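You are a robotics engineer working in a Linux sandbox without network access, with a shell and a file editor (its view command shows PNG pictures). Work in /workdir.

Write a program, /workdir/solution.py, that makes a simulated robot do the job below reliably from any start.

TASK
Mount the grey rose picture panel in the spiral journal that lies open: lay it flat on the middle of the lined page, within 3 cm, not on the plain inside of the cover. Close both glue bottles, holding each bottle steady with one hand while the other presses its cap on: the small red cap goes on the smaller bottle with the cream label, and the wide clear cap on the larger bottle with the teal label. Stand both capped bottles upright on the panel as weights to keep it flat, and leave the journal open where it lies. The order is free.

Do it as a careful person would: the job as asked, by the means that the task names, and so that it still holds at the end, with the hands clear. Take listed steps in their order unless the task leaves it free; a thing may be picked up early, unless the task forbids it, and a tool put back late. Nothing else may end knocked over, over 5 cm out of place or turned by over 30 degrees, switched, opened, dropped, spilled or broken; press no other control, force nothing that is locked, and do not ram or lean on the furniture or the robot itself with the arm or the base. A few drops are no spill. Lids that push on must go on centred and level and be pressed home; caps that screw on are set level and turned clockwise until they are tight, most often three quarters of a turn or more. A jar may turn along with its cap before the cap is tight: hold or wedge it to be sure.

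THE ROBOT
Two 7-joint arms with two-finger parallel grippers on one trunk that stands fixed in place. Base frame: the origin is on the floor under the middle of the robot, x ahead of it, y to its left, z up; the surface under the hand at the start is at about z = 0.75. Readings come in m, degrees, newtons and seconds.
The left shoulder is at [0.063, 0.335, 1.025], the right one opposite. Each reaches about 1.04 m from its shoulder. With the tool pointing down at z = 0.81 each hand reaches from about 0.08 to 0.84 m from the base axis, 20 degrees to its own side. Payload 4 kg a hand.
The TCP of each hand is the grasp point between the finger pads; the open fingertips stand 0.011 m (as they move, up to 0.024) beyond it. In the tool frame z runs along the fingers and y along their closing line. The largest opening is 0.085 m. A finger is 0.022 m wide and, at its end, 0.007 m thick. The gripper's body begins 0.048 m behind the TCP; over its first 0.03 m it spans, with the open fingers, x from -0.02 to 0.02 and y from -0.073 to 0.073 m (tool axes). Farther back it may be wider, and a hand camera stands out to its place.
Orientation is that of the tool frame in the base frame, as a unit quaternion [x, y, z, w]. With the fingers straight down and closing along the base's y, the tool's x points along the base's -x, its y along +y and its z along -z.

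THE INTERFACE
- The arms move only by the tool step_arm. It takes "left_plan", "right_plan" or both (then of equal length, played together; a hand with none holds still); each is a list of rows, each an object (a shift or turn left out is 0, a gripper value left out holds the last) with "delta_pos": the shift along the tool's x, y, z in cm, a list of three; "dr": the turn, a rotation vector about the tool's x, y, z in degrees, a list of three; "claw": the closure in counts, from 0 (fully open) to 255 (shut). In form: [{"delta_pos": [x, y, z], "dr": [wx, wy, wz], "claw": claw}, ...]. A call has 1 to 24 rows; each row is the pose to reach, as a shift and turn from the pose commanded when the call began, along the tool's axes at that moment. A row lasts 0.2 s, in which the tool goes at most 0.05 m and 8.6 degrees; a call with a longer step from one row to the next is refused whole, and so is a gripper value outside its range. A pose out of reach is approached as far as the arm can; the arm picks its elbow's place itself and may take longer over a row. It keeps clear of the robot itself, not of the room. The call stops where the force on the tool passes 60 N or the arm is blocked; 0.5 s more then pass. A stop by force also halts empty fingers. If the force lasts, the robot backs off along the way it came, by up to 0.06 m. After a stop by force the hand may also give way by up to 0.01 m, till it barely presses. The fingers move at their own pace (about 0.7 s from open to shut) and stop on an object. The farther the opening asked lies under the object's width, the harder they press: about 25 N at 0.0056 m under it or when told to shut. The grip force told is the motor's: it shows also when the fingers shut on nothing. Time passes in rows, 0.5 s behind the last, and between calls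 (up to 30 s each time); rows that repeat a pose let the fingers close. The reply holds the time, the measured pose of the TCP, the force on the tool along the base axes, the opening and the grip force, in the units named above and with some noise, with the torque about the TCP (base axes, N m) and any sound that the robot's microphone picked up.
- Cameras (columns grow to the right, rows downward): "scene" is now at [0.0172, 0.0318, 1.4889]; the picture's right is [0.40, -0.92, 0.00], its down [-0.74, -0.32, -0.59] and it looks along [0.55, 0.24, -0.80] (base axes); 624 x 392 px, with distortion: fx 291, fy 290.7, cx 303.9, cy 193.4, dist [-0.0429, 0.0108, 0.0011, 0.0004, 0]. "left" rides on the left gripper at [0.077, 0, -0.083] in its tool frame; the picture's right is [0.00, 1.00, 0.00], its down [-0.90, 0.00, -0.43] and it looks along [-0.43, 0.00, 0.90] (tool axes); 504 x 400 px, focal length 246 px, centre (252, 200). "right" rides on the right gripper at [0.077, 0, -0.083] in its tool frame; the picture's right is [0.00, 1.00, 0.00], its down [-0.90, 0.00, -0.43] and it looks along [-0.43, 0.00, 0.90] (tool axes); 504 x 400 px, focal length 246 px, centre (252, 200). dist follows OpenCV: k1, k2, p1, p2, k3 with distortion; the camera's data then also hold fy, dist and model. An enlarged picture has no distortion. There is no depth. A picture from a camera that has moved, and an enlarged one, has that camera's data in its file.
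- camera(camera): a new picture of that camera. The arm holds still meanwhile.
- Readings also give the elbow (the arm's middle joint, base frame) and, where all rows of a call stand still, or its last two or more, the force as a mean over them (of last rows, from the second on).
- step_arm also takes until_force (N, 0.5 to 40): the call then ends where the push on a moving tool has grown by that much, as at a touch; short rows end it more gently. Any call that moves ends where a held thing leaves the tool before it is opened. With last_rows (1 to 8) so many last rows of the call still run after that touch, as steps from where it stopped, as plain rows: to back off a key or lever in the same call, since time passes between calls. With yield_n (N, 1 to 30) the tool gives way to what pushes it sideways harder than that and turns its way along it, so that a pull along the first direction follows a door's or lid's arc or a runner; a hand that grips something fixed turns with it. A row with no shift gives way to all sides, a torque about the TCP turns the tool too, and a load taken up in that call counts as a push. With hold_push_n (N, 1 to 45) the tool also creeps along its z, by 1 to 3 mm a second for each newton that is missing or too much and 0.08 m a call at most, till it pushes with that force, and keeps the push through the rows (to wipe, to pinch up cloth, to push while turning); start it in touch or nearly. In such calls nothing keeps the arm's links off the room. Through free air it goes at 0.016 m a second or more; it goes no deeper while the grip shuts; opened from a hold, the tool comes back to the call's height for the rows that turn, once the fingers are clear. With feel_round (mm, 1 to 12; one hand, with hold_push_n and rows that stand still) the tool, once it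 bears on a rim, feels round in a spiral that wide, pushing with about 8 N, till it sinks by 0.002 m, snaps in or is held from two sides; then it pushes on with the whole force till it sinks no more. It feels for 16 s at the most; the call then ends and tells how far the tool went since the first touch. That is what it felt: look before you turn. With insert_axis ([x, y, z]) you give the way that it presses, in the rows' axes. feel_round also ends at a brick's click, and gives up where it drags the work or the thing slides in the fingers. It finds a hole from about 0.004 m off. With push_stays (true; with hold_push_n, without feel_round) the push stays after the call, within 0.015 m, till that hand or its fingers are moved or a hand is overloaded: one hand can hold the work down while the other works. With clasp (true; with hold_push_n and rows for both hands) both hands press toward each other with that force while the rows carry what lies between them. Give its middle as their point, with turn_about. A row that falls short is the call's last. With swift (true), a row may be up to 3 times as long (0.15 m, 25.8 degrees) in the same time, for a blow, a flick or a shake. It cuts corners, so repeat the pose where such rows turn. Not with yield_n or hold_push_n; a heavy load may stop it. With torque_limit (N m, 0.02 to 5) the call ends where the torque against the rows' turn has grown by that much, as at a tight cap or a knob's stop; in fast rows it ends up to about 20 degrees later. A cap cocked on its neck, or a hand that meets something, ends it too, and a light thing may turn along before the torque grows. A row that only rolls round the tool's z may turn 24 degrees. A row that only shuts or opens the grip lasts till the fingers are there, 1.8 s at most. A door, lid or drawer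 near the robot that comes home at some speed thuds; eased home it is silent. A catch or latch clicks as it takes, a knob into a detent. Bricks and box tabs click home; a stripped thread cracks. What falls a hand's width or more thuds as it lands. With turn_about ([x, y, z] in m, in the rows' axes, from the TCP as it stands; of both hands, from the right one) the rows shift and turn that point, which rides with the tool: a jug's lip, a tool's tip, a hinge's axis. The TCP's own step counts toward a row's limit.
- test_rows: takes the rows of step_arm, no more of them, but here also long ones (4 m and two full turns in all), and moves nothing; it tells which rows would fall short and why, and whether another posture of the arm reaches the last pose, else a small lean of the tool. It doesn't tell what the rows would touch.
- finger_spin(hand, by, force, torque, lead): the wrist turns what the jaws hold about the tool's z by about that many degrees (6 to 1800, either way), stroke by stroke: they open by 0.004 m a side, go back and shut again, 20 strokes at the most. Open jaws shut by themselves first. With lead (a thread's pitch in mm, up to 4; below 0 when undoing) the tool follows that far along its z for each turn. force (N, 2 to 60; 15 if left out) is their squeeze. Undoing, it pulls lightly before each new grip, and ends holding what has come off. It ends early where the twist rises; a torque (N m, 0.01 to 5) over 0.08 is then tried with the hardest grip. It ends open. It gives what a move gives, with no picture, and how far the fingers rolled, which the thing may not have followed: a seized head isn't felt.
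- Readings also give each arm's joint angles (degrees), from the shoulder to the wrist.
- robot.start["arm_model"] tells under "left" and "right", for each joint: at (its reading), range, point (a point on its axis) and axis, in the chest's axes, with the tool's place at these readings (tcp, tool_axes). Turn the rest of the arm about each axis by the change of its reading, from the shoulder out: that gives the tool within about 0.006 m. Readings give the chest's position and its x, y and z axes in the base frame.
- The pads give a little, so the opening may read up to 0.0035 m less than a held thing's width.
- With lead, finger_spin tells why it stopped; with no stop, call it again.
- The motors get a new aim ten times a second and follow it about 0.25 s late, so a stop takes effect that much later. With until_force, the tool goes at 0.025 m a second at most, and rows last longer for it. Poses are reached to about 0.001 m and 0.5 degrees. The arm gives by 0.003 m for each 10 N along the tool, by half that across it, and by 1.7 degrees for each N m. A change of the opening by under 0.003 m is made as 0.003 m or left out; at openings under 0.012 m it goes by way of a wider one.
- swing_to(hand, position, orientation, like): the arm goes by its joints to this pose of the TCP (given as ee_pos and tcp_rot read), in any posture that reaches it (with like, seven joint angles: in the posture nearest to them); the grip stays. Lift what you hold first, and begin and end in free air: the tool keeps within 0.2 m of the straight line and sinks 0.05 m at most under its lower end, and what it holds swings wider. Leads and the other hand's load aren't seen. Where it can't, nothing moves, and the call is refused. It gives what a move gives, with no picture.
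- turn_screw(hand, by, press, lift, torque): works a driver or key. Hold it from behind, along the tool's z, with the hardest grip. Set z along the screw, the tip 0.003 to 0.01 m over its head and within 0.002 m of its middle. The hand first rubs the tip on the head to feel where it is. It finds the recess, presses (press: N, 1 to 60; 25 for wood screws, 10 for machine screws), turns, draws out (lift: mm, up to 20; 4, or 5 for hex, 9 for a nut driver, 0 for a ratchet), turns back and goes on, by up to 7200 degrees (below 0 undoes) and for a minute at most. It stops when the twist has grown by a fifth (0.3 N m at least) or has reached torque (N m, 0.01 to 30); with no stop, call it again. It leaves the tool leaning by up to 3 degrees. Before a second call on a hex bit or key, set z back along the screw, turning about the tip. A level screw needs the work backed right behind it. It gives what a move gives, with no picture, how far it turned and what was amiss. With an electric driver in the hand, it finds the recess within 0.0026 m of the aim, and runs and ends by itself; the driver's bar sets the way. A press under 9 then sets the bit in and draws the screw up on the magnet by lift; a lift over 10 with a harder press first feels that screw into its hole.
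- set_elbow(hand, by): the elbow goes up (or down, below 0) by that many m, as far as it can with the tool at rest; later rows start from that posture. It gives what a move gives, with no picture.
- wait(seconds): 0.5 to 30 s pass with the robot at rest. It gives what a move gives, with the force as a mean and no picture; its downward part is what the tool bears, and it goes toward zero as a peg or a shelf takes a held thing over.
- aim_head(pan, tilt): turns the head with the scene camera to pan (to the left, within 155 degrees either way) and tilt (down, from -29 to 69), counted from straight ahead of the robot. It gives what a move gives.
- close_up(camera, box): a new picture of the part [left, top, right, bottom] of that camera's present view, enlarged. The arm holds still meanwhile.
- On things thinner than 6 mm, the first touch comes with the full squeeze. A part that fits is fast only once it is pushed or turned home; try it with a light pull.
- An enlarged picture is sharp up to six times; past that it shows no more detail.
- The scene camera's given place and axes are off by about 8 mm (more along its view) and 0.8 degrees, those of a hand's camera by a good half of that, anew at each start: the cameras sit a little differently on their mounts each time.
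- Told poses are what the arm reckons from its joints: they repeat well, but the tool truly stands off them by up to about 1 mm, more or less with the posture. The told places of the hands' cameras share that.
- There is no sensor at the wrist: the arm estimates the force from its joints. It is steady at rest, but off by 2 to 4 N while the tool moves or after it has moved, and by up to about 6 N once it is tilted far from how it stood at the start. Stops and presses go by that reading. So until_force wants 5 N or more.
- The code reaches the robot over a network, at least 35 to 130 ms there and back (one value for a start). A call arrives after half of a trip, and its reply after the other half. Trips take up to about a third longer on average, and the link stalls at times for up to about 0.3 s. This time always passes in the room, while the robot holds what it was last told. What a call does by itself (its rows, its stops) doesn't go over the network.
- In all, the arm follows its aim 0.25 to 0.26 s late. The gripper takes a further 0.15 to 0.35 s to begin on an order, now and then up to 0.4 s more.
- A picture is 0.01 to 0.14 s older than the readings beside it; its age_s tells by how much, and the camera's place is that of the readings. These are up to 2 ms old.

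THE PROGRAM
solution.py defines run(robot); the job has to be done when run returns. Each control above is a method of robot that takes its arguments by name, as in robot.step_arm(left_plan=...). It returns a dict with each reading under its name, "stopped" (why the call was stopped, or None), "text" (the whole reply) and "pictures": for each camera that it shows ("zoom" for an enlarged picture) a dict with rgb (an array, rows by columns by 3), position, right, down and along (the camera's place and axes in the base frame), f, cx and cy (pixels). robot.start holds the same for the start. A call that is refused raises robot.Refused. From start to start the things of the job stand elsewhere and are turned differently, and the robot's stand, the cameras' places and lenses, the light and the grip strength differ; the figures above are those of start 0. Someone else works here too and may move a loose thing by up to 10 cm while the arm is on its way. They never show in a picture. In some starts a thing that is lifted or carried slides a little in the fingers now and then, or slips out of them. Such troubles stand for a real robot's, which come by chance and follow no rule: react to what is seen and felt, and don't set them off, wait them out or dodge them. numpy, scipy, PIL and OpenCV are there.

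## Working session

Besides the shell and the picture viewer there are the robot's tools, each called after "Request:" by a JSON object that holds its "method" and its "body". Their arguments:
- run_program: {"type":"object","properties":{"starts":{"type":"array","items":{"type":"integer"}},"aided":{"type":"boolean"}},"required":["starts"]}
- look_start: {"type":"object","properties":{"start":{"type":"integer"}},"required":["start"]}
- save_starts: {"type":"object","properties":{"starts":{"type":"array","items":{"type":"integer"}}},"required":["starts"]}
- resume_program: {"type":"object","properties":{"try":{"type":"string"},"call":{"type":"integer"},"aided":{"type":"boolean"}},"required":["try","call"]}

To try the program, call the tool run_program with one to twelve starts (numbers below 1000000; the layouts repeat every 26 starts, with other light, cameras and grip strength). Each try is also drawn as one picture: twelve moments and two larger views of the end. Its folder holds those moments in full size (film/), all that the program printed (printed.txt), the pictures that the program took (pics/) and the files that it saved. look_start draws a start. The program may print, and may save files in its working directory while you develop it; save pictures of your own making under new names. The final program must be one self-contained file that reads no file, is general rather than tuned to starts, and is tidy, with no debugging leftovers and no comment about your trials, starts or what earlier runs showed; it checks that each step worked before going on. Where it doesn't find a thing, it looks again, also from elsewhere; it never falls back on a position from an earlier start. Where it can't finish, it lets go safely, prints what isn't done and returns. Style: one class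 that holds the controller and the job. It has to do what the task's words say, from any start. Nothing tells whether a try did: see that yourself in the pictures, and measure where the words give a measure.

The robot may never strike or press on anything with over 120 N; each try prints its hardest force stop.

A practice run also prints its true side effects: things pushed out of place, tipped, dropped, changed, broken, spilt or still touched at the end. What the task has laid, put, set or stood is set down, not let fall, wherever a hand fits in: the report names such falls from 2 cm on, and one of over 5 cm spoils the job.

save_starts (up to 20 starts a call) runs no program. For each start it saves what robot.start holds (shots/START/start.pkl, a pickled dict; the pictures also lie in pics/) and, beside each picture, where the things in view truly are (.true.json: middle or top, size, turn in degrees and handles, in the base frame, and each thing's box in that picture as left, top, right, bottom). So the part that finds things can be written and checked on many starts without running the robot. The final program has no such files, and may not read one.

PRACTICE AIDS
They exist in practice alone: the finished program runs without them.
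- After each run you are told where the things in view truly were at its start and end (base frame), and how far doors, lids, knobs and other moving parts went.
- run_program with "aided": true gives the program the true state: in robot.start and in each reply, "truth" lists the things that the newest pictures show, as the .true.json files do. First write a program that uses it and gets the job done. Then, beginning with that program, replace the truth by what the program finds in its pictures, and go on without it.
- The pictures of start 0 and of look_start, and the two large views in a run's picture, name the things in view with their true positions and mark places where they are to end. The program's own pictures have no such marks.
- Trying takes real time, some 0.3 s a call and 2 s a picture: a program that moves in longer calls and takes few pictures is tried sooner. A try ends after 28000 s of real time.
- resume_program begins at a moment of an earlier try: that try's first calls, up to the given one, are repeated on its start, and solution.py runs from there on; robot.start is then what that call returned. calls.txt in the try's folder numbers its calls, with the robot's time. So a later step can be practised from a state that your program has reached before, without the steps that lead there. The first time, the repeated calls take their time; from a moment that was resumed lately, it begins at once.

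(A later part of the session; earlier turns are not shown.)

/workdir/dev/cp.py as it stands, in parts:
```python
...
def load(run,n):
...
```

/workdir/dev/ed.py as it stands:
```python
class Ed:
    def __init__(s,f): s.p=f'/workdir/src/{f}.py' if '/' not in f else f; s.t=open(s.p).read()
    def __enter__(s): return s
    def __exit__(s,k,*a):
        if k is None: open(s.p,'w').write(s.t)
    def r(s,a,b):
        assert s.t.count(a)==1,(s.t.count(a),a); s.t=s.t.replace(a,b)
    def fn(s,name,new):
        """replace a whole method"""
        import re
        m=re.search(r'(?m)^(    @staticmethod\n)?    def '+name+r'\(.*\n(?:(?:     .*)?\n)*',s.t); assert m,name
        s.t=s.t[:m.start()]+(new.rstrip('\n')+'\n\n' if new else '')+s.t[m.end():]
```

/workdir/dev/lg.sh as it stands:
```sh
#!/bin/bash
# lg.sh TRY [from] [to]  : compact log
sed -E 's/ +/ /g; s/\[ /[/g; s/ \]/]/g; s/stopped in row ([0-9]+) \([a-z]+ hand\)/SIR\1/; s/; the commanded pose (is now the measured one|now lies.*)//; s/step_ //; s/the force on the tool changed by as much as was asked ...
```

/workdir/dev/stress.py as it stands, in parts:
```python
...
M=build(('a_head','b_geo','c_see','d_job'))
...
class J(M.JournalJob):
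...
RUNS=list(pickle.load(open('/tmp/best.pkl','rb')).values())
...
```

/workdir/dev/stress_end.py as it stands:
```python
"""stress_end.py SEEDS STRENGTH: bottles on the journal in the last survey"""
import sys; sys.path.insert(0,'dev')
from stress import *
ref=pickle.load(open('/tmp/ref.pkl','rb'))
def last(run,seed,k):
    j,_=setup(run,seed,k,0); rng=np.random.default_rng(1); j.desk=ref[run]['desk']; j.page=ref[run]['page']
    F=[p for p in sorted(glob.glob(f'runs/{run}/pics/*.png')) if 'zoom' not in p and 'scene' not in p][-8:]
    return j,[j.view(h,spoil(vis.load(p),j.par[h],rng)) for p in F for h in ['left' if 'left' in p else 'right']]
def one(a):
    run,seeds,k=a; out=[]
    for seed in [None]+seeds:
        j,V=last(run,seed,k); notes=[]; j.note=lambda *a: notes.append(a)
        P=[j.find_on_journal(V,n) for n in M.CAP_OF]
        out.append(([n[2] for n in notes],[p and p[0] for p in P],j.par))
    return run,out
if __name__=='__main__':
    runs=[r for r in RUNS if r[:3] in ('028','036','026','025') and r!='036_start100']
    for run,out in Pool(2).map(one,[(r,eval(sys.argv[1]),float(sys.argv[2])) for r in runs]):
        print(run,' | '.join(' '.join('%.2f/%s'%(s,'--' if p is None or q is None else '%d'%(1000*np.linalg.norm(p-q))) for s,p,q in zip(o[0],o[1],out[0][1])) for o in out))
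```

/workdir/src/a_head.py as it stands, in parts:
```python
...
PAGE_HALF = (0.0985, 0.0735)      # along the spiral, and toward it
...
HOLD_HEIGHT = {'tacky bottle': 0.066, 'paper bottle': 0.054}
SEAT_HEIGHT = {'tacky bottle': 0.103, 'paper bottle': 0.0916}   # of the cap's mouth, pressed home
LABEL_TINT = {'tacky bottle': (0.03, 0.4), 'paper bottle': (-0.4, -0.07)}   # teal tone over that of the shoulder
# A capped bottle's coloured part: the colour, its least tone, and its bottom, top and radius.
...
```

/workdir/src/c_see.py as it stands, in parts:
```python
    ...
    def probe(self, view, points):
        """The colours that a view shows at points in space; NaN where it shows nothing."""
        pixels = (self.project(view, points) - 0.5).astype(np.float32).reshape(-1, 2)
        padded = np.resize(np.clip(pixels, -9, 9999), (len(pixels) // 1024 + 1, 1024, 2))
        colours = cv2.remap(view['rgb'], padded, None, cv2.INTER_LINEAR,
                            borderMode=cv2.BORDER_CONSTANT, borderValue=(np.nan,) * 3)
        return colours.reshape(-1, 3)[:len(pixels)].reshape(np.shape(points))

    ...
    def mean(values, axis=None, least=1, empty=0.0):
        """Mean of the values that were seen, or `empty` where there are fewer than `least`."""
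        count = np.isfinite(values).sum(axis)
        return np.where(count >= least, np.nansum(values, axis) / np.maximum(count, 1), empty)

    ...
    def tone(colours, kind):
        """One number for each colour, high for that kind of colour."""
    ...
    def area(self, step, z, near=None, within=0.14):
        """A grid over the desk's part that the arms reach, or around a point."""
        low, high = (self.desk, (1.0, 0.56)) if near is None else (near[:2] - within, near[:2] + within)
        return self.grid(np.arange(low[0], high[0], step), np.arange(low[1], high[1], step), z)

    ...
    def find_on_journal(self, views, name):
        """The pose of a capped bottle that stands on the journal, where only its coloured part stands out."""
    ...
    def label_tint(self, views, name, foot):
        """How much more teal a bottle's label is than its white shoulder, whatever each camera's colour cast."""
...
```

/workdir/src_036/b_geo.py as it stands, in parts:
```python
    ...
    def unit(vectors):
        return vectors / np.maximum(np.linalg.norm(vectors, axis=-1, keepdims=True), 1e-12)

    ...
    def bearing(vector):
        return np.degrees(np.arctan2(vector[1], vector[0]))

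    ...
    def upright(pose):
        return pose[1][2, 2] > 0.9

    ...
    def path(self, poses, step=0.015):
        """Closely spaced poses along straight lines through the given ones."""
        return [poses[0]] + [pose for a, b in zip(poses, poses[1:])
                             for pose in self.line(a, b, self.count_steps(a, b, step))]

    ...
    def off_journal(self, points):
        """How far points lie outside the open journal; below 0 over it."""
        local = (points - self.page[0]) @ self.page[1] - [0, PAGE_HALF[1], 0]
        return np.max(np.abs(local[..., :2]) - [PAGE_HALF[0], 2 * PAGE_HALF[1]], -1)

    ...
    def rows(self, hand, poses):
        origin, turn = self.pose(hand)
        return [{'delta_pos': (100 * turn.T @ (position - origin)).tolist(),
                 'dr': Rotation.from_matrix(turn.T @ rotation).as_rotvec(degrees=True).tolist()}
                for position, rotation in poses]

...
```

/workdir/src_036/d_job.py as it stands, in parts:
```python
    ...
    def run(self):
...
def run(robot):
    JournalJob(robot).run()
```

```bash
cd /workdir && cat > /tmp/t11.py <<'E'
import sys; sys.path.insert(0,'dev')
from stress_end import *
import warnings; warnings.simplefilter('ignore')
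def one(run):
    j,V=last(run,None,0); p=j.find_on_journal(V,'tacky bottle')[0]; out=[]
    feet=j.area(0.002,M.PAGE+0.001,j.page[0]+M.PAGE_HALF[1]*j.page[1][:,1],0.18); feet=feet[j.off_journal(feet)<0]
    for k,v in enumerate(V):
        a=np.radians(j.bearing(v['eye']-p)+np.arange(-45,46,9)); lv=np.linspace(0.014,0.061,10)[:,None]
        t=j.tone(j.probe(v,p+np.stack(np.broadcast_arrays(0.021*np.cos(a),0.021*np.sin(a),lv),-1)),'teal')
        c=j.probe(v,feet); c=c[np.isfinite(c).all(1)]
        if np.isfinite(t).mean()<0.8 or len(c)<200 or j.unit(v['eye']-p)[2]>np.cos(np.radians(14)): continue
        pt=j.tone(c,'teal')
        out.append((int(run.split('start')[1]),k,*np.nanpercentile(t,[25,50,75]),np.median(pt),np.percentile(pt,90),np.percentile(pt,98),(c.max(1)>245).mean()))
    return out
if __name__=='__main__':
    runs=[r for r in RUNS if r[:3] in ('028','036','026','025') and r!='036_start100']
    A=np.array(sum(Pool(2).map(one,runs),[])); np.set_printoptions(precision=2,suppress=True)
    for k in np.unique(A[:,1]):
        B=A[A[:,1]==k]; print('view',k,len(B),'label med',np.percentile(B[:,3],[0,10,50,100]),'minus page',np.percentile(B[:,3]-B[:,5],[0,10,50,100]),'page90-med',np.percentile(B[:,6]-B[:,5],[50,100]),'p98',np.percentile(B[:,7]-B[:,5],[50,100]),'sat',np.percentile(B[:,8],[50,100]))
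    print(A[np.isin(A[:,0],(103,105,109,42))])
E
python3 /tmp/t11.py
python3 - <<'E'
import cv2,glob,numpy as np
ims=[]
for r in ('103','109'):
    F=[p for p in sorted(glob.glob(f'/workdir/runs/036_start{r}/pics/*.png')) if 'zoom' not in p and 'scene' not in p][-8:]
    ims.append(np.hstack([cv2.imread(f) for f in F[:3]]))
cv2.imwrite('/workdir/v/end.png',np.vstack(ims))
E
```

```text
view 0.0 27 label med [0.1  0.12 0.17 0.24] minus page [0.16 0.18 0.22 0.26] page90-med [0.03 0.06] p98 [0.2  0.24] sat [0.   0.63]
view 1.0 27 label med [-0.03  0.05  0.1   0.22] minus page [0.1  0.12 0.15 0.25] page90-med [0.04 0.1 ] p98 [0.15 0.23] sat [0.23 0.46]
view 2.0 4 label med [0.04 0.04 0.07 0.17] minus page [0.07 0.09 0.13 0.19] page90-med [0.03 0.04] p98 [0.07 0.08] sat [0.   0.01]
view 4.0 7 label med [0.07 0.08 0.11 0.21] minus page [0.15 0.16 0.18 0.22] page90-med [0.03 0.05] p98 [0.08 0.1 ] sat [0.   0.15]
view 6.0 1 label med [0.17 0.17 0.17 0.17] minus page [0.25 0.25 0.25 0.25] page90-med [0.05 0.05] p98 [0.16 0.16] sat [0. 0.]
[[ 42.     0.     0.12   0.17   0.22  -0.06  -0.03   0.14   0.  ]
 [ 42.     1.     0.03   0.08   0.1   -0.07  -0.03   0.08   0.2 ]
 [103.     0.     0.06   0.11   0.13  -0.07  -0.04   0.09   0.06]
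 [103.     1.    -0.09  -0.03   0.02  -0.19  -0.09  -0.05   0.42]
 [103.     4.     0.04   0.12   0.16  -0.06  -0.03   0.02   0.15]
 [105.     0.     0.08   0.12   0.14  -0.05  -0.02   0.11   0.  ]
 [105.     1.    -0.02   0.03   0.08  -0.07  -0.     0.04   0.36]
 [109.     0.     0.04   0.1    0.12  -0.07  -0.02   0.1    0.  ]
 [109.     1.    -0.02   0.07   0.12  -0.08  -0.04   0.08   0.09]]
```

View /workdir/v/end.png

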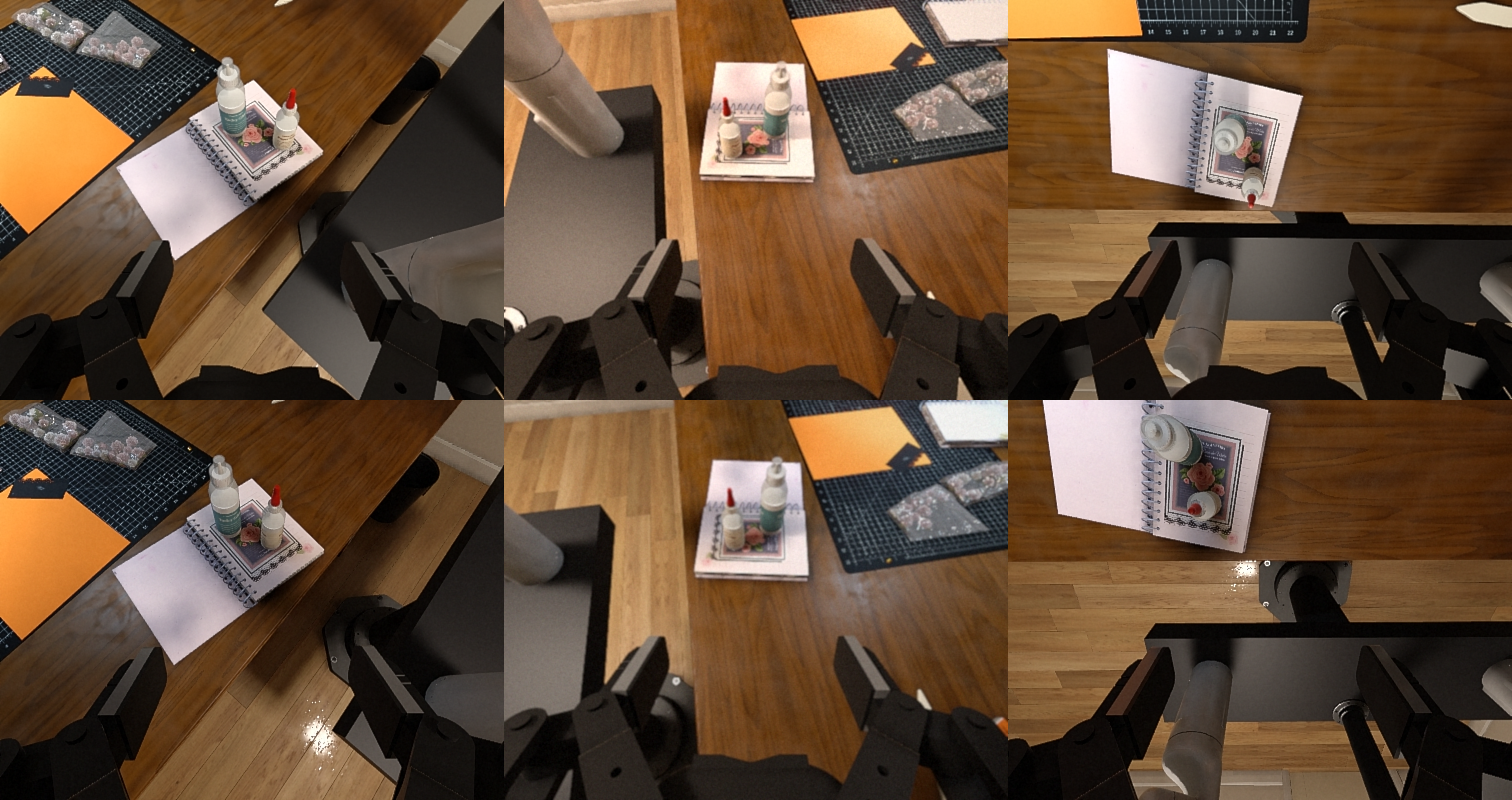

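```bash
cd /workdir && cat > /tmp/e3.py <<'E'
import sys; sys.path.insert(0,'dev')
from ed import Ed
with Ed('a_head') as e:
    e.r("""# A capped bottle's coloured part: the colour, its least tone, and its bottom, top and radius.
MARK = {'tacky bottle': ('teal', 0.07, 0.011, 0.064, 0.021), 'paper bottle': ('redness', 100, 0.092, 0.119, 0.005)}""",
"""# A capped bottle's coloured part: the colour, its least tone over that of the paper, its bottom, top and radius.
MARK = {'tacky bottle': ('teal', 0.11, 0.011, 0.064, 0.021), 'paper bottle': ('redness', 95, 0.092, 0.119, 0.005)}""")
with Ed('c_see') as e:
    e.r("""            tones = self.tone(self.probe(view, feet + np.array(points)), kind)
""","""            paper = self.tone(self.probe(view, feet), kind)
            paper = np.nanmedian(paper) if np.isfinite(paper).mean() > 0.25 else np.nan
            tones = self.tone(self.probe(view, feet + np.array(points)), kind) - paper
""")
E
python3 /tmp/e3.py; export OMP_NUM_THREADS=1; time python3 dev/stress_end.py '[1,2,3,4]' 1.5
```

```text
028_start5 0.71/0 0.64/0 | 0.67/2 0.61/0 | 0.67/3 0.64/0 | 0.62/4 0.58/0 | 0.67/1 0.64/0
025_start14 0.75/0 0.79/0 | 0.46/5 0.79/0 | 0.75/1 0.79/0 | 0.79/3 0.75/0 | 0.79/4 0.71/2
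025_start18 0.71/0 0.79/0 | 0.79/3 0.75/0 | 0.75/5 0.75/1 | 0.71/5 0.83/0 | 0.75/2 0.75/0
028_start20 0.75/0 0.54/0 | 0.62/2 0.62/1 | 0.58/2 0.50/0 | 0.62/2 0.58/3 | 0.54/2 0.54/1
025_start40 0.71/0 0.67/0 | 0.75/1 0.62/2 | 0.71/0 0.67/0 | 0.71/1 0.67/0 | 0.75/1 0.62/2
025_start41 0.67/0 0.71/0 | 0.46/6 0.71/4 | 0.42/8 0.67/4 | 0.75/2 0.67/2 | 0.50/6 0.71/4
025_start42 0.71/0 0.75/0 | 0.75/1 0.79/0 | 0.58/10 0.75/0 | 0.71/4 0.75/0 | 0.71/3 0.71/0
028_start43 0.75/0 0.75/0 | 0.79/2 0.71/4 | 0.71/6 0.75/0 | 0.83/1 0.75/0 | 0.79/3 0.71/2
026_start44 0.79/0 0.71/0 | 0.42/4 0.71/2 | 0.75/1 0.71/0 | 0.62/2 0.67/0 | 0.46/2 0.71/0
025_start45 0.79/0 0.67/0 | 0.83/2 0.71/2 | 0.83/2 0.67/2 | 0.75/2 0.54/2 | 0.75/1 0.62/0
028_start52 0.60/0 0.72/0 | 0.65/2 0.61/1 | 0.62/0 0.69/0 | 0.69/1 0.69/1 | 0.56/0 0.72/1
026_start53 0.67/0 0.75/0 | 0.71/4 0.62/0 | 0.62/2 0.71/0 | 0.54/3 0.71/0 | 0.62/1 0.75/0
026_start54 0.79/0 0.62/0 | 0.79/1 0.54/2 | 0.79/1 0.58/3 | 0.79/1 0.62/0 | 0.79/1 0.54/5
026_start55 0.67/0 0.67/0 | 0.67/0 0.64/0 | 0.67/0 0.64/0 | 0.65/2 0.67/0 | 0.67/0 0.58/0
026_start56 0.75/0 0.71/0 | 0.83/2 0.71/1 | 0.67/1 0.67/3 | 0.75/1 0.71/2 | 0.79/2 0.71/1
028_start57 0.83/0 0.64/0 | 0.71/4 0.56/0 | 0.75/2 0.64/1 | 0.79/4 0.64/3 | 0.79/1 0.64/1
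028_start58 0.67/0 0.06/-- | 0.71/1 0.00/-- | 0.71/0 0.00/-- | 0.62/1 0.00/-- | 0.83/4 0.06/--
026_start59 0.79/0 0.69/0 | 0.75/2 0.72/0 | 0.79/1 0.69/1 | 0.75/0 0.75/0 | 0.75/0 0.61/1
026_start60 0.75/0 0.71/0 | 0.75/2 0.71/0 | 0.67/6 0.67/3 | 0.50/3 0.71/0 | 0.71/6 0.67/4
036_start101 0.79/0 0.71/0 | 0.71/2 0.67/0 | 0.83/2 0.71/0 | 0.54/0 0.71/0 | 0.46/4 0.75/0
036_start102 0.61/0 0.69/0 | 0.47/0 0.64/0 | 0.69/0 0.67/1 | 0.61/1 0.67/2 | 0.61/0 0.75/3
036_start103 0.64/0 0.67/0 | 0.50/5 0.61/0 | 0.67/2 0.64/0 | 0.61/0 0.67/0 | 0.81/2 0.72/1
036_start104 0.69/0 0.64/0 | 0.75/0 0.58/2 | 0.75/1 0.67/1 | 0.71/0 0.69/0 | 0.67/2 0.64/1
036_start105 0.62/0 0.88/0 | 0.50/1 0.67/3 | 0.62/1 0.88/0 | 0.46/2 0.79/0 | 0.58/1 0.71/3
036_start106 0.71/0 0.67/0 | 0.71/2 0.64/0 | 0.54/0 0.64/1 | 0.54/1 0.64/1 | 0.54/2 0.58/2
036_start107 0.73/0 0.75/0 | 0.73/0 0.72/1 | 0.73/0 0.75/0 | 0.69/0 0.69/1 | 0.69/0 0.67/1
036_start108 0.71/0 0.67/0 | 0.71/1 0.67/0 | 0.67/4 0.61/1 | 0.75/1 0.72/2 | 0.75/1 0.67/1
036_start109 0.58/0 0.69/0 | 0.69/2 0.67/1 | 0.53/3 0.64/4 | 0.64/0 0.72/0 | 0.53/6 0.61/2
real	1m0.120s
user	1m36.391s
sys	0m8.823s
```

```bash
cd /workdir && tail -5 runs/028_start58/printed.txt | cut -c1-220; cat > /tmp/t12.py <<'E'
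import sys; sys.path.insert(0,'dev')
from stress import *
N={'tacky bottle':'tacky glue bottle','paper bottle':'paper glue bottle'}
G={n:[] for n in N}
for f in sorted(glob.glob('runs/02[568]_*/cp_*again.pkl')):
    d=pickle.loads(zlib.decompress(open(f,'rb').read())); v=d['views'][0]; v=dict(v,rgb=v['rgb'].astype(np.float32))
    j=J(types.SimpleNamespace(start=d['job']['state'])); j.__dict__.update(d['job'])
    for n in N:
        p=j.things.get(n)
        if p is None or not j.upright(p) or v['tool'][1][2,2]<-0.5 or np.linalg.norm(v['tool'][0]-p[0])>0.14: continue
        G[n].append(j.label_tint([v],n,p[0]))
for n,g in G.items(): print(n,len(g),np.percentile(g,[0,5,50,95,100]).round(2))
E
export OMP_NUM_THREADS=1; python3 /tmp/t12.py; cp /tmp/ref.pkl /tmp/ref_old.pkl; python3 dev/stress.py ref; python3 - <<'E'
import pickle,numpy as np
a=pickle.load(open('/tmp/ref_old.pkl','rb')); b=pickle.load(open('/tmp/ref.pkl','rb'))
for r in a:
    for n in ['tacky bottle','paper bottle','clear cap','red cap','panel']:
        if a[r].get(n) and b[r].get(n) and np.linalg.norm(a[r][n][0]-b[r][n][0])>0.002: print('changed',r,n)
print('lamp',max(np.linalg.norm(a[r]['lamp']-b[r]['lamp']) for r in a)); print('bare',sorted(int(b[r]['bare']) for r in b)[:8],max(b[r]['bare'] for r in b))
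E
```

```text
Trouble: not all things were found
Trouble: not all things were found
Trouble: not all things were found
Not done: cap the paper bottle; stand the paper bottle on the panel
calls 539 time 803.2
tacky bottle 101 [-0.08  0.    0.11  0.26  0.28]
paper bottle 157 [-0.47 -0.42 -0.33 -0.19  0.  ]
025_start45 ['paper bottle']
036_start106 ['clear cap']
lamp 0.014142135623730963
bare [11516, 11578, 11596, 11642, 11722, 11832, 11851, 11930] 14975
```

```bash
cd /workdir && export OMP_NUM_THREADS=1; time python3 dev/stress.py 2 1.7
```

```text
019_start10 ['bare 9226/14883'] {'left': (array([1.36, 1.15, 1.25]), 0.27), 'right': (array([1.32, 1.22, 1.14]), 0.76)}
022_start12 ['bare 9951/14485'] {'left': (array([1.3 , 1.1 , 1.21]), 0.67), 'right': (array([1.2 , 1.15, 1.23]), 0.87)}
025_start45 ['bare 8542/14737'] {'left': (array([1.34, 1.21, 1.22]), 0.65), 'right': (array([0.86, 0.72, 0.82]), 0.28)}
036_start106 ['red cap 11mm'] {'left': (array([0.99, 0.87, 0.97]), 1.01), 'right': (array([1.01, 1.16, 0.97]), 0.68)}
{'desk': [0.2, 0.7], 'lamp': [0.0, 5.0], 'page': [0.1, 0.4], 'tacky bottle': [0.1, 0.4], 'paper bottle': [0.1, 0.4], 'clear cap': [0.1, 0.4], 'red cap': [0.4, 3.7], 'panel': [0.1, 1.6]}
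real	5m8.495s
user	9m17.125s
sys	0m9.388s
```

```bash
cd /workdir && grep -h "again.*bottle" runs/02[2-8]_*/printed.txt | awk '{print $NF}' | sort -n | awk '{a[NR]=$1} END{print NR; for(i=1;i<=14;i++) printf "%s ",a[i]; print ""; print a[int(NR*0.05)],a[int(NR*0.5)]}'; grep "again.*bottle" runs/02[2-8]_*/printed.txt | awk '$NF<0.55' | cut -c1-150 | head -20; grep -n "Trouble\|slip" runs/028_start58/printed.txt | head -5 | cut -c1-160
cat > /tmp/t13.py <<'E'
import sys; sys.path.insert(0,'dev')
from stress import *
N=('tacky bottle','paper bottle'); rows=[]
for f in sorted(glob.glob('runs/02[568]_*/cp_*again.pkl')):
    d=pickle.loads(zlib.decompress(open(f,'rb').read())); v=d['views'][0]; v=dict(v,rgb=v['rgb'].astype(np.float32))
    j=J(types.SimpleNamespace(start=d['job']['state'])); j.__dict__.update(d['job'])
    for n in N:
        p=j.things.get(n)
        if p is None or not j.upright(p) or v['tool'][1][2,2]<-0.5: continue
        loc=(p[0]+M.HOLD_HEIGHT[n]*M.UP-v['tool'][0])@v['tool'][1]
        if abs(loc[1])>0.015 or loc[2]>0.12: continue
        rows.append((N.index(n),loc[2]>0.07,j.label_tint([v],n,p[0])))
A=np.array(rows,float)
for n in (0,1):
    for far in (1,0):
        g=A[(A[:,0]==n)&(A[:,1]==far),2]; print(N[n],'0.1 back' if far else '0.04 back',len(g),np.percentile(g,[0,5,25,50,95,100]).round(2))
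E
python3 /tmp/t13.py
```

```text
0
              
 
1:Trouble: the red cap has shifted in the fingers
2:Trouble: the red cap has shifted in the fingers
3:Trouble: the paper bottle slipped in the fingers
4:Trouble: not all things were found
5:Trouble: not all things were found
tacky bottle 0.1 back 59 [-0.08  0.05  0.1   0.12  0.26  0.28]
tacky bottle 0.04 back 57 [-0.06 -0.    0.06  0.1   0.18  0.26]
paper bottle 0.1 back 76 [-0.39 -0.37 -0.33 -0.26 -0.19 -0.18]
paper bottle 0.04 back 76 [-0.47 -0.43 -0.41 -0.37 -0.28 -0.18]
```

```bash
cd /workdir && cat dev/l.sh; ls runs/028_start57 | grep -v cp_ ; grep -h "again.*bottle" runs/02[2-8]_*/log.txt | awk '{print $NF}' | sort -n | awk '{a[NR]=$1} END{print NR; for(i=1;i<=14;i++) printf "%s ",a[i]; print ""; print a[int(NR*0.05)],a[int(NR*0.5)]}'; grep "again.*bottle" runs/02[2-8]_*/log.txt | awk '$NF<0.55' | cut -c1-150 | head -20
```

```text
#!/bin/bash
dev/lg.sh $1 $2 $3 ${4:-170} | grep -v "^ " | grep -Ev "\] (candidate|bottle|red left|red right|edge|lamp|closer|page) " | grep -v '^$'
calls.txt
film
film.png
log.txt
pics
printed.txt
solution.py
482
0.087 0.105 0.11 0.127 0.127 0.127 0.133 0.138 0.138 0.14 0.144 0.149 0.155 0.16 
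0.307 0.682
runs/022_start12/log.txt:[91 t155] again tacky bottle [-1.464 -0.319 -0.   ] 0.319
runs/022_start12/log.txt:[105 t174] again tacky bottle [ 0.554  1.317 -0.   ] 0.508
runs/022_start12/log.txt:[107 t176] again tacky bottle [-0.152 -2.099 -0.   ] 0.431
runs/022_start12/log.txt:[183 t293] again paper bottle [-1.932  1.109 -0.   ] 0.469
runs/022_start12/log.txt:[197 t311] again paper bottle [ 1.05   2.862 -0.   ] 0.411
runs/022_start12/log.txt:[200 t313] again paper bottle [ 0.372 -1.44   0.   ] 0.519
runs/022_start13/log.txt:[77 t135] again tacky bottle [ 0.026 -0.037 -0.   ] 0.515
runs/022_start13/log.txt:[93 t159] again tacky bottle [ 0.478 -0.312 -0.   ] 0.473
runs/022_start13/log.txt:[177 t284] again paper bottle [ 0.729 -2.939 -0.   ] 0.526
runs/022_start14/log.txt:[89 t159] again tacky bottle [ 0.22   1.137 -0.   ] 0.486
runs/022_start14/log.txt:[91 t161] again tacky bottle [-0.217  0.165 -0.   ] 0.477
runs/022_start14/log.txt:[106 t180] again tacky bottle [ 0.644  0.653 -0.   ] 0.405
runs/022_start14/log.txt:[161 t294] again tacky bottle [ 0.42   1.598 -0.   ] 0.448
runs/022_start14/log.txt:[164 t296] again tacky bottle [1.053 2.971 0.   ] 0.358
runs/022_start14/log.txt:[186 t330] again tacky bottle [0.482 1.248 0.   ] 0.47
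runs/022_start14/log.txt:[188 t332] again tacky bottle [ 0.471  2.036 -0.   ] 0.321
runs/022_start14/log.txt:[210 t363] again tacky bottle [0.402 1.131 0.   ] 0.464
runs/022_start14/log.txt:[212 t364] again tacky bottle [ 0.608  2.38  -0.   ] 0.296
runs/022_start14/log.txt:[234 t399] again tacky bottle [0.473 1.122 0.   ] 0.448
runs/022_start14/log.txt:[237 t400] again tacky bottle [1.496 3.156 0.   ] 0.336
```

```bash
cd /workdir && for r in 025 026 028 03; do echo -n "$r: "; grep -h "again.*bottle" runs/${r}*/log.txt 2>/dev/null | awk '{n++; if($NF<=0.45)k++} END{print n,k}'; done; grep -A8 "again.*bottle" runs/02[568]_*/log.txt | awk '/again.*bottle/{show=($NF<=0.45)} show' | grep "again\|\] bottle\|Trouble" | cut -c6-130 | head -60; for r in runs/036_*; do echo -n "$r: "; awk '{if(p=="close_up"&&$4=="camera")printf "%s ",$1; p=$4} END{print ""}' $r/calls.txt; done
```

```text
025: 92 
026: 116 6
028: 58 
03: 35 2
026_start55/log.txt:[301 t440] again paper bottle [ 0.863  2.24  -0.   ] 0.414
026_start55/log.txt-[302 t440] bottle paper bottle [0.545 0.063 0.75 ] 0.024 True False
026_start55/log.txt-[302 t440] bottle paper bottle [0.559 0.082 0.75 ] 0.051 True False
026_start55/log.txt-[302 t440] bottle paper bottle [0.565 0.105 0.75 ] 0.015 True False
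026_start58/log.txt:[352 t548] again paper bottle [1.456 3.62  0.   ] 0.352
026_start58/log.txt-[353 t548] bottle paper bottle [0.47  0.207 0.75 ] 0.014 True True
026_start58/log.txt-[353 t548] bottle paper bottle [0.478 0.153 0.75 ] 0.027 True True
026_start58/log.txt-[353 t548] bottle paper bottle [0.465 0.192 0.75 ] 0.014 True True
026_start58/log.txt:[381 t599] again paper bottle [1.728 4.467 0.   ] 0.331
026_start58/log.txt-[382 t599] bottle paper bottle [0.47  0.207 0.75 ] 0.012 True True
026_start58/log.txt-[382 t599] bottle paper bottle [0.478 0.152 0.75 ] 0.012 True True
026_start58/log.txt-[382 t599] bottle paper bottle [0.465 0.188 0.75 ] 0.006 True True
026_start58/log.txt:[410 t648] again paper bottle [0.899 3.081 0.   ] 0.349
026_start58/log.txt-[411 t648] bottle paper bottle [0.471 0.21  0.75 ] 0.018 True True
026_start58/log.txt-[411 t648] bottle paper bottle [0.479 0.153 0.75 ] 0.009 True True
026_start58/log.txt-[411 t648] bottle paper bottle [0.568 0.238 0.75 ] 0.044 False True
026_start58/log.txt:[439 t696] again paper bottle [1.371 3.478 0.   ] 0.307
026_start58/log.txt-[440 t696] bottle paper bottle [0.47  0.208 0.75 ] 0.023 True True
026_start58/log.txt-[440 t696] bottle paper bottle [0.479 0.153 0.75 ] 0.017 True True
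026_start58/log.txt-[440 t696] bottle paper bottle [0.563 0.232 0.75 ] 0.022 False True
026_start58/log.txt:[468 t746] again paper bottle [0.995 3.269 0.   ] 0.402
026_start58/log.txt-[469 t746] bottle paper bottle [0.469 0.205 0.75 ] 0.011 True True
026_start58/log.txt-[469 t746] bottle paper bottle [0.478 0.153 0.75 ] 0.016 True True
026_start58/log.txt-[469 t746] bottle paper bottle [0.606 0.3   0.75 ] 0.053 False True
runs/036_start100: 
runs/036_start101: 
runs/036_start102: 
runs/036_start103: 
runs/036_start104: 
runs/036_start105: 218 
runs/036_start106: 
runs/036_start107: 
runs/036_start108: 
runs/036_start109: 
```

```bash
cd /workdir && sed -i "s/'paper bottle': (-0.4, -0.07)/'paper bottle': (-0.45, -0.07)/" src/a_head.py && export OMP_NUM_THREADS=1 && python3 dev/mock.py 'range(26)' '[None]' | grep -c OK; python3 dev/mk.py final && awk 'length>120' solution.py; grep -n "note(\|checkpoint\|debug\|truth\|open(" solution.py; python3 -m pyflakes solution.py 2>/dev/null; python3 -c "import ast;ast.parse(open('solution.py').read())"; wc -l solution.py; diff solution.py final_036.py | grep -c '^[<>]'; cp solution.py final_037.py; cp -r src src_037
```

```text
26
1572 lines
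1572 solution.py
36
```

Request:
{"method": "run_program", "body": {"starts": [100]}}

```text
start 100: the program ran to its end; ended at 421 s after 291 calls; force stops 0; side effects: none; picture: runs/037_start100/film.png
truly, at the start (base frame, m): rose picture panel middle [0.361, -0.312, 0.751], turned -90.0 degrees; first chipboard page of the brown journal middle [0.36, 0.252, 0.765], turned to -0.0 degrees (shut 0.0, open 180.0); paper glue bottle middle [0.583, 0.075, 0.806], turned 157.0 degrees; tacky glue bottle middle [0.756, 0.007, 0.815], turned 22.0 degrees; pencil middle [0.525, -0.32, 0.754], turned -87.0 degrees; bone folder middle [0.545, -0.133, 0.752], turned 82.0 degrees; clear glue cap middle [0.47, 0.1, 0.767], turned -90.0 degrees; eraser middle [0.65, -0.135, 0.756], turned -70.0 degrees; second chipboard page of the brown journal middle [0.361, 0.252, 0.762], turned to -0.0 degrees (shut 0.0, open 180.0); fourth chipboard page of the brown journal middle [0.36, 0.252, 0.758], turned to -0.0 degrees (shut 0.0, open 180.0); brown spiral journal middle [0.362, 0.26, 0.761], turned -102.0 degrees; hot glue gun middle [0.804, -0.216, 0.77], turned 90.0 degrees; glue gun trigger middle [0.799, -0.212, 0.77], slid to -0.0 (shut 0.0, open 0.012); small pale pink paper rose middle [0.666, 0.249, 0.759], turned 89.0 degrees; brown journal cover middle [0.392, 0.401, 0.751], turned to 180.0 degrees (shut 0.0, open 180.0); ivory paper rosebud middle [0.656, 0.274, 0.757], turned -12.0 degrees
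truly, at the end (base frame, m): rose picture panel middle [0.363, 0.251, 0.766], turned -101.0 degrees; first chipboard page of the brown journal middle [0.36, 0.252, 0.765], turned to -0.0 degrees (shut 0.0, open 180.0); paper glue bottle middle [0.325, 0.232, 0.823], turned -172.0 degrees; tacky glue bottle middle [0.406, 0.261, 0.832], turned 32.0 degrees; clear glue cap middle [0.406, 0.261, 0.887], turned -79.0 degrees; red nozzle cap middle [0.325, 0.232, 0.873], turned -96.0 degrees; brown journal cover middle [0.392, 0.401, 0.751], turned to 180.0 degrees (shut 0.0, open 180.0); pencil middle [0.525, -0.32, 0.754], turned -87.0 degrees; second chipboard page of the brown journal middle [0.361, 0.252, 0.762], turned to -0.0 degrees (shut 0.0, open 180.0); third chipboard page of the brown journal middle [0.361, 0.252, 0.76], turned to -0.0 degrees (shut 0.0, open 180.0); fourth chipboard page of the brown journal middle [0.36, 0.252, 0.758], turned to -0.0 degrees (shut 0.0, open 180.0); fifth chipboard page of the brown journal middle [0.361, 0.252, 0.756], turned to -0.0 degrees (shut 0.0, open 180.0); brown spiral journal middle [0.362, 0.26, 0.761], turned -102.0 degrees; ivory paper rosebud middle [0.656, 0.274, 0.757], turned -12.0 degrees; card sheet middle [0.659, 0.511, 0.752], its own corners [[0.517, 0.618, 0.752], [0.522, 0.398, 0.752], [0.802, 0.404, 0.752], [0.797, 0.624, 0.752]], 100% lying open; small pale pink paper rose middle [0.678, 0.278, 0.759], turned -120.0 degrees
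truly, parts that move: first chipboard page of the brown journal turns from 0 (shut) to 180 (open) degrees: -0 at the start, -0 to -0 on the way, -0 at the end; second chipboard page of the brown journal turns from 0 (shut) to 180 (open) degrees: -0 at the start, -0 to -0 on the way, -0 at the end; fourth chipboard page of the brown journal turns from 0 (shut) to 180 (open) degrees: -0 at the start, -0 to -0 on the way, -0 at the end; glue gun trigger slides from 0 (shut) to 12 (open) mm: -0 at the start, -0 to -0 on the way, -0 at the end; brown journal cover turns from 0 (shut) to 180 (open) degrees: 180 at the start, 180 to 180 on the way, 180 at the end; third chipboard page of the brown journal turns from 0 (shut) to 180 (open) degrees: -0 at the start, -0 to -0 on the way, -0 at the end; fifth chipboard page of the brown journal turns from 0 (shut) to 180 (open) degrees: -0 at the start, -0 to -0 on the way, -0 at the end; sixth chipboard page of the brown journal turns from 0 (shut) to 180 (open) degrees: -0 at the start, -0 to -0 on the way, -0 at the end
Trouble: no room or reach to take the tacky bottle
Trouble: the left hand fell short
The job is done.
```

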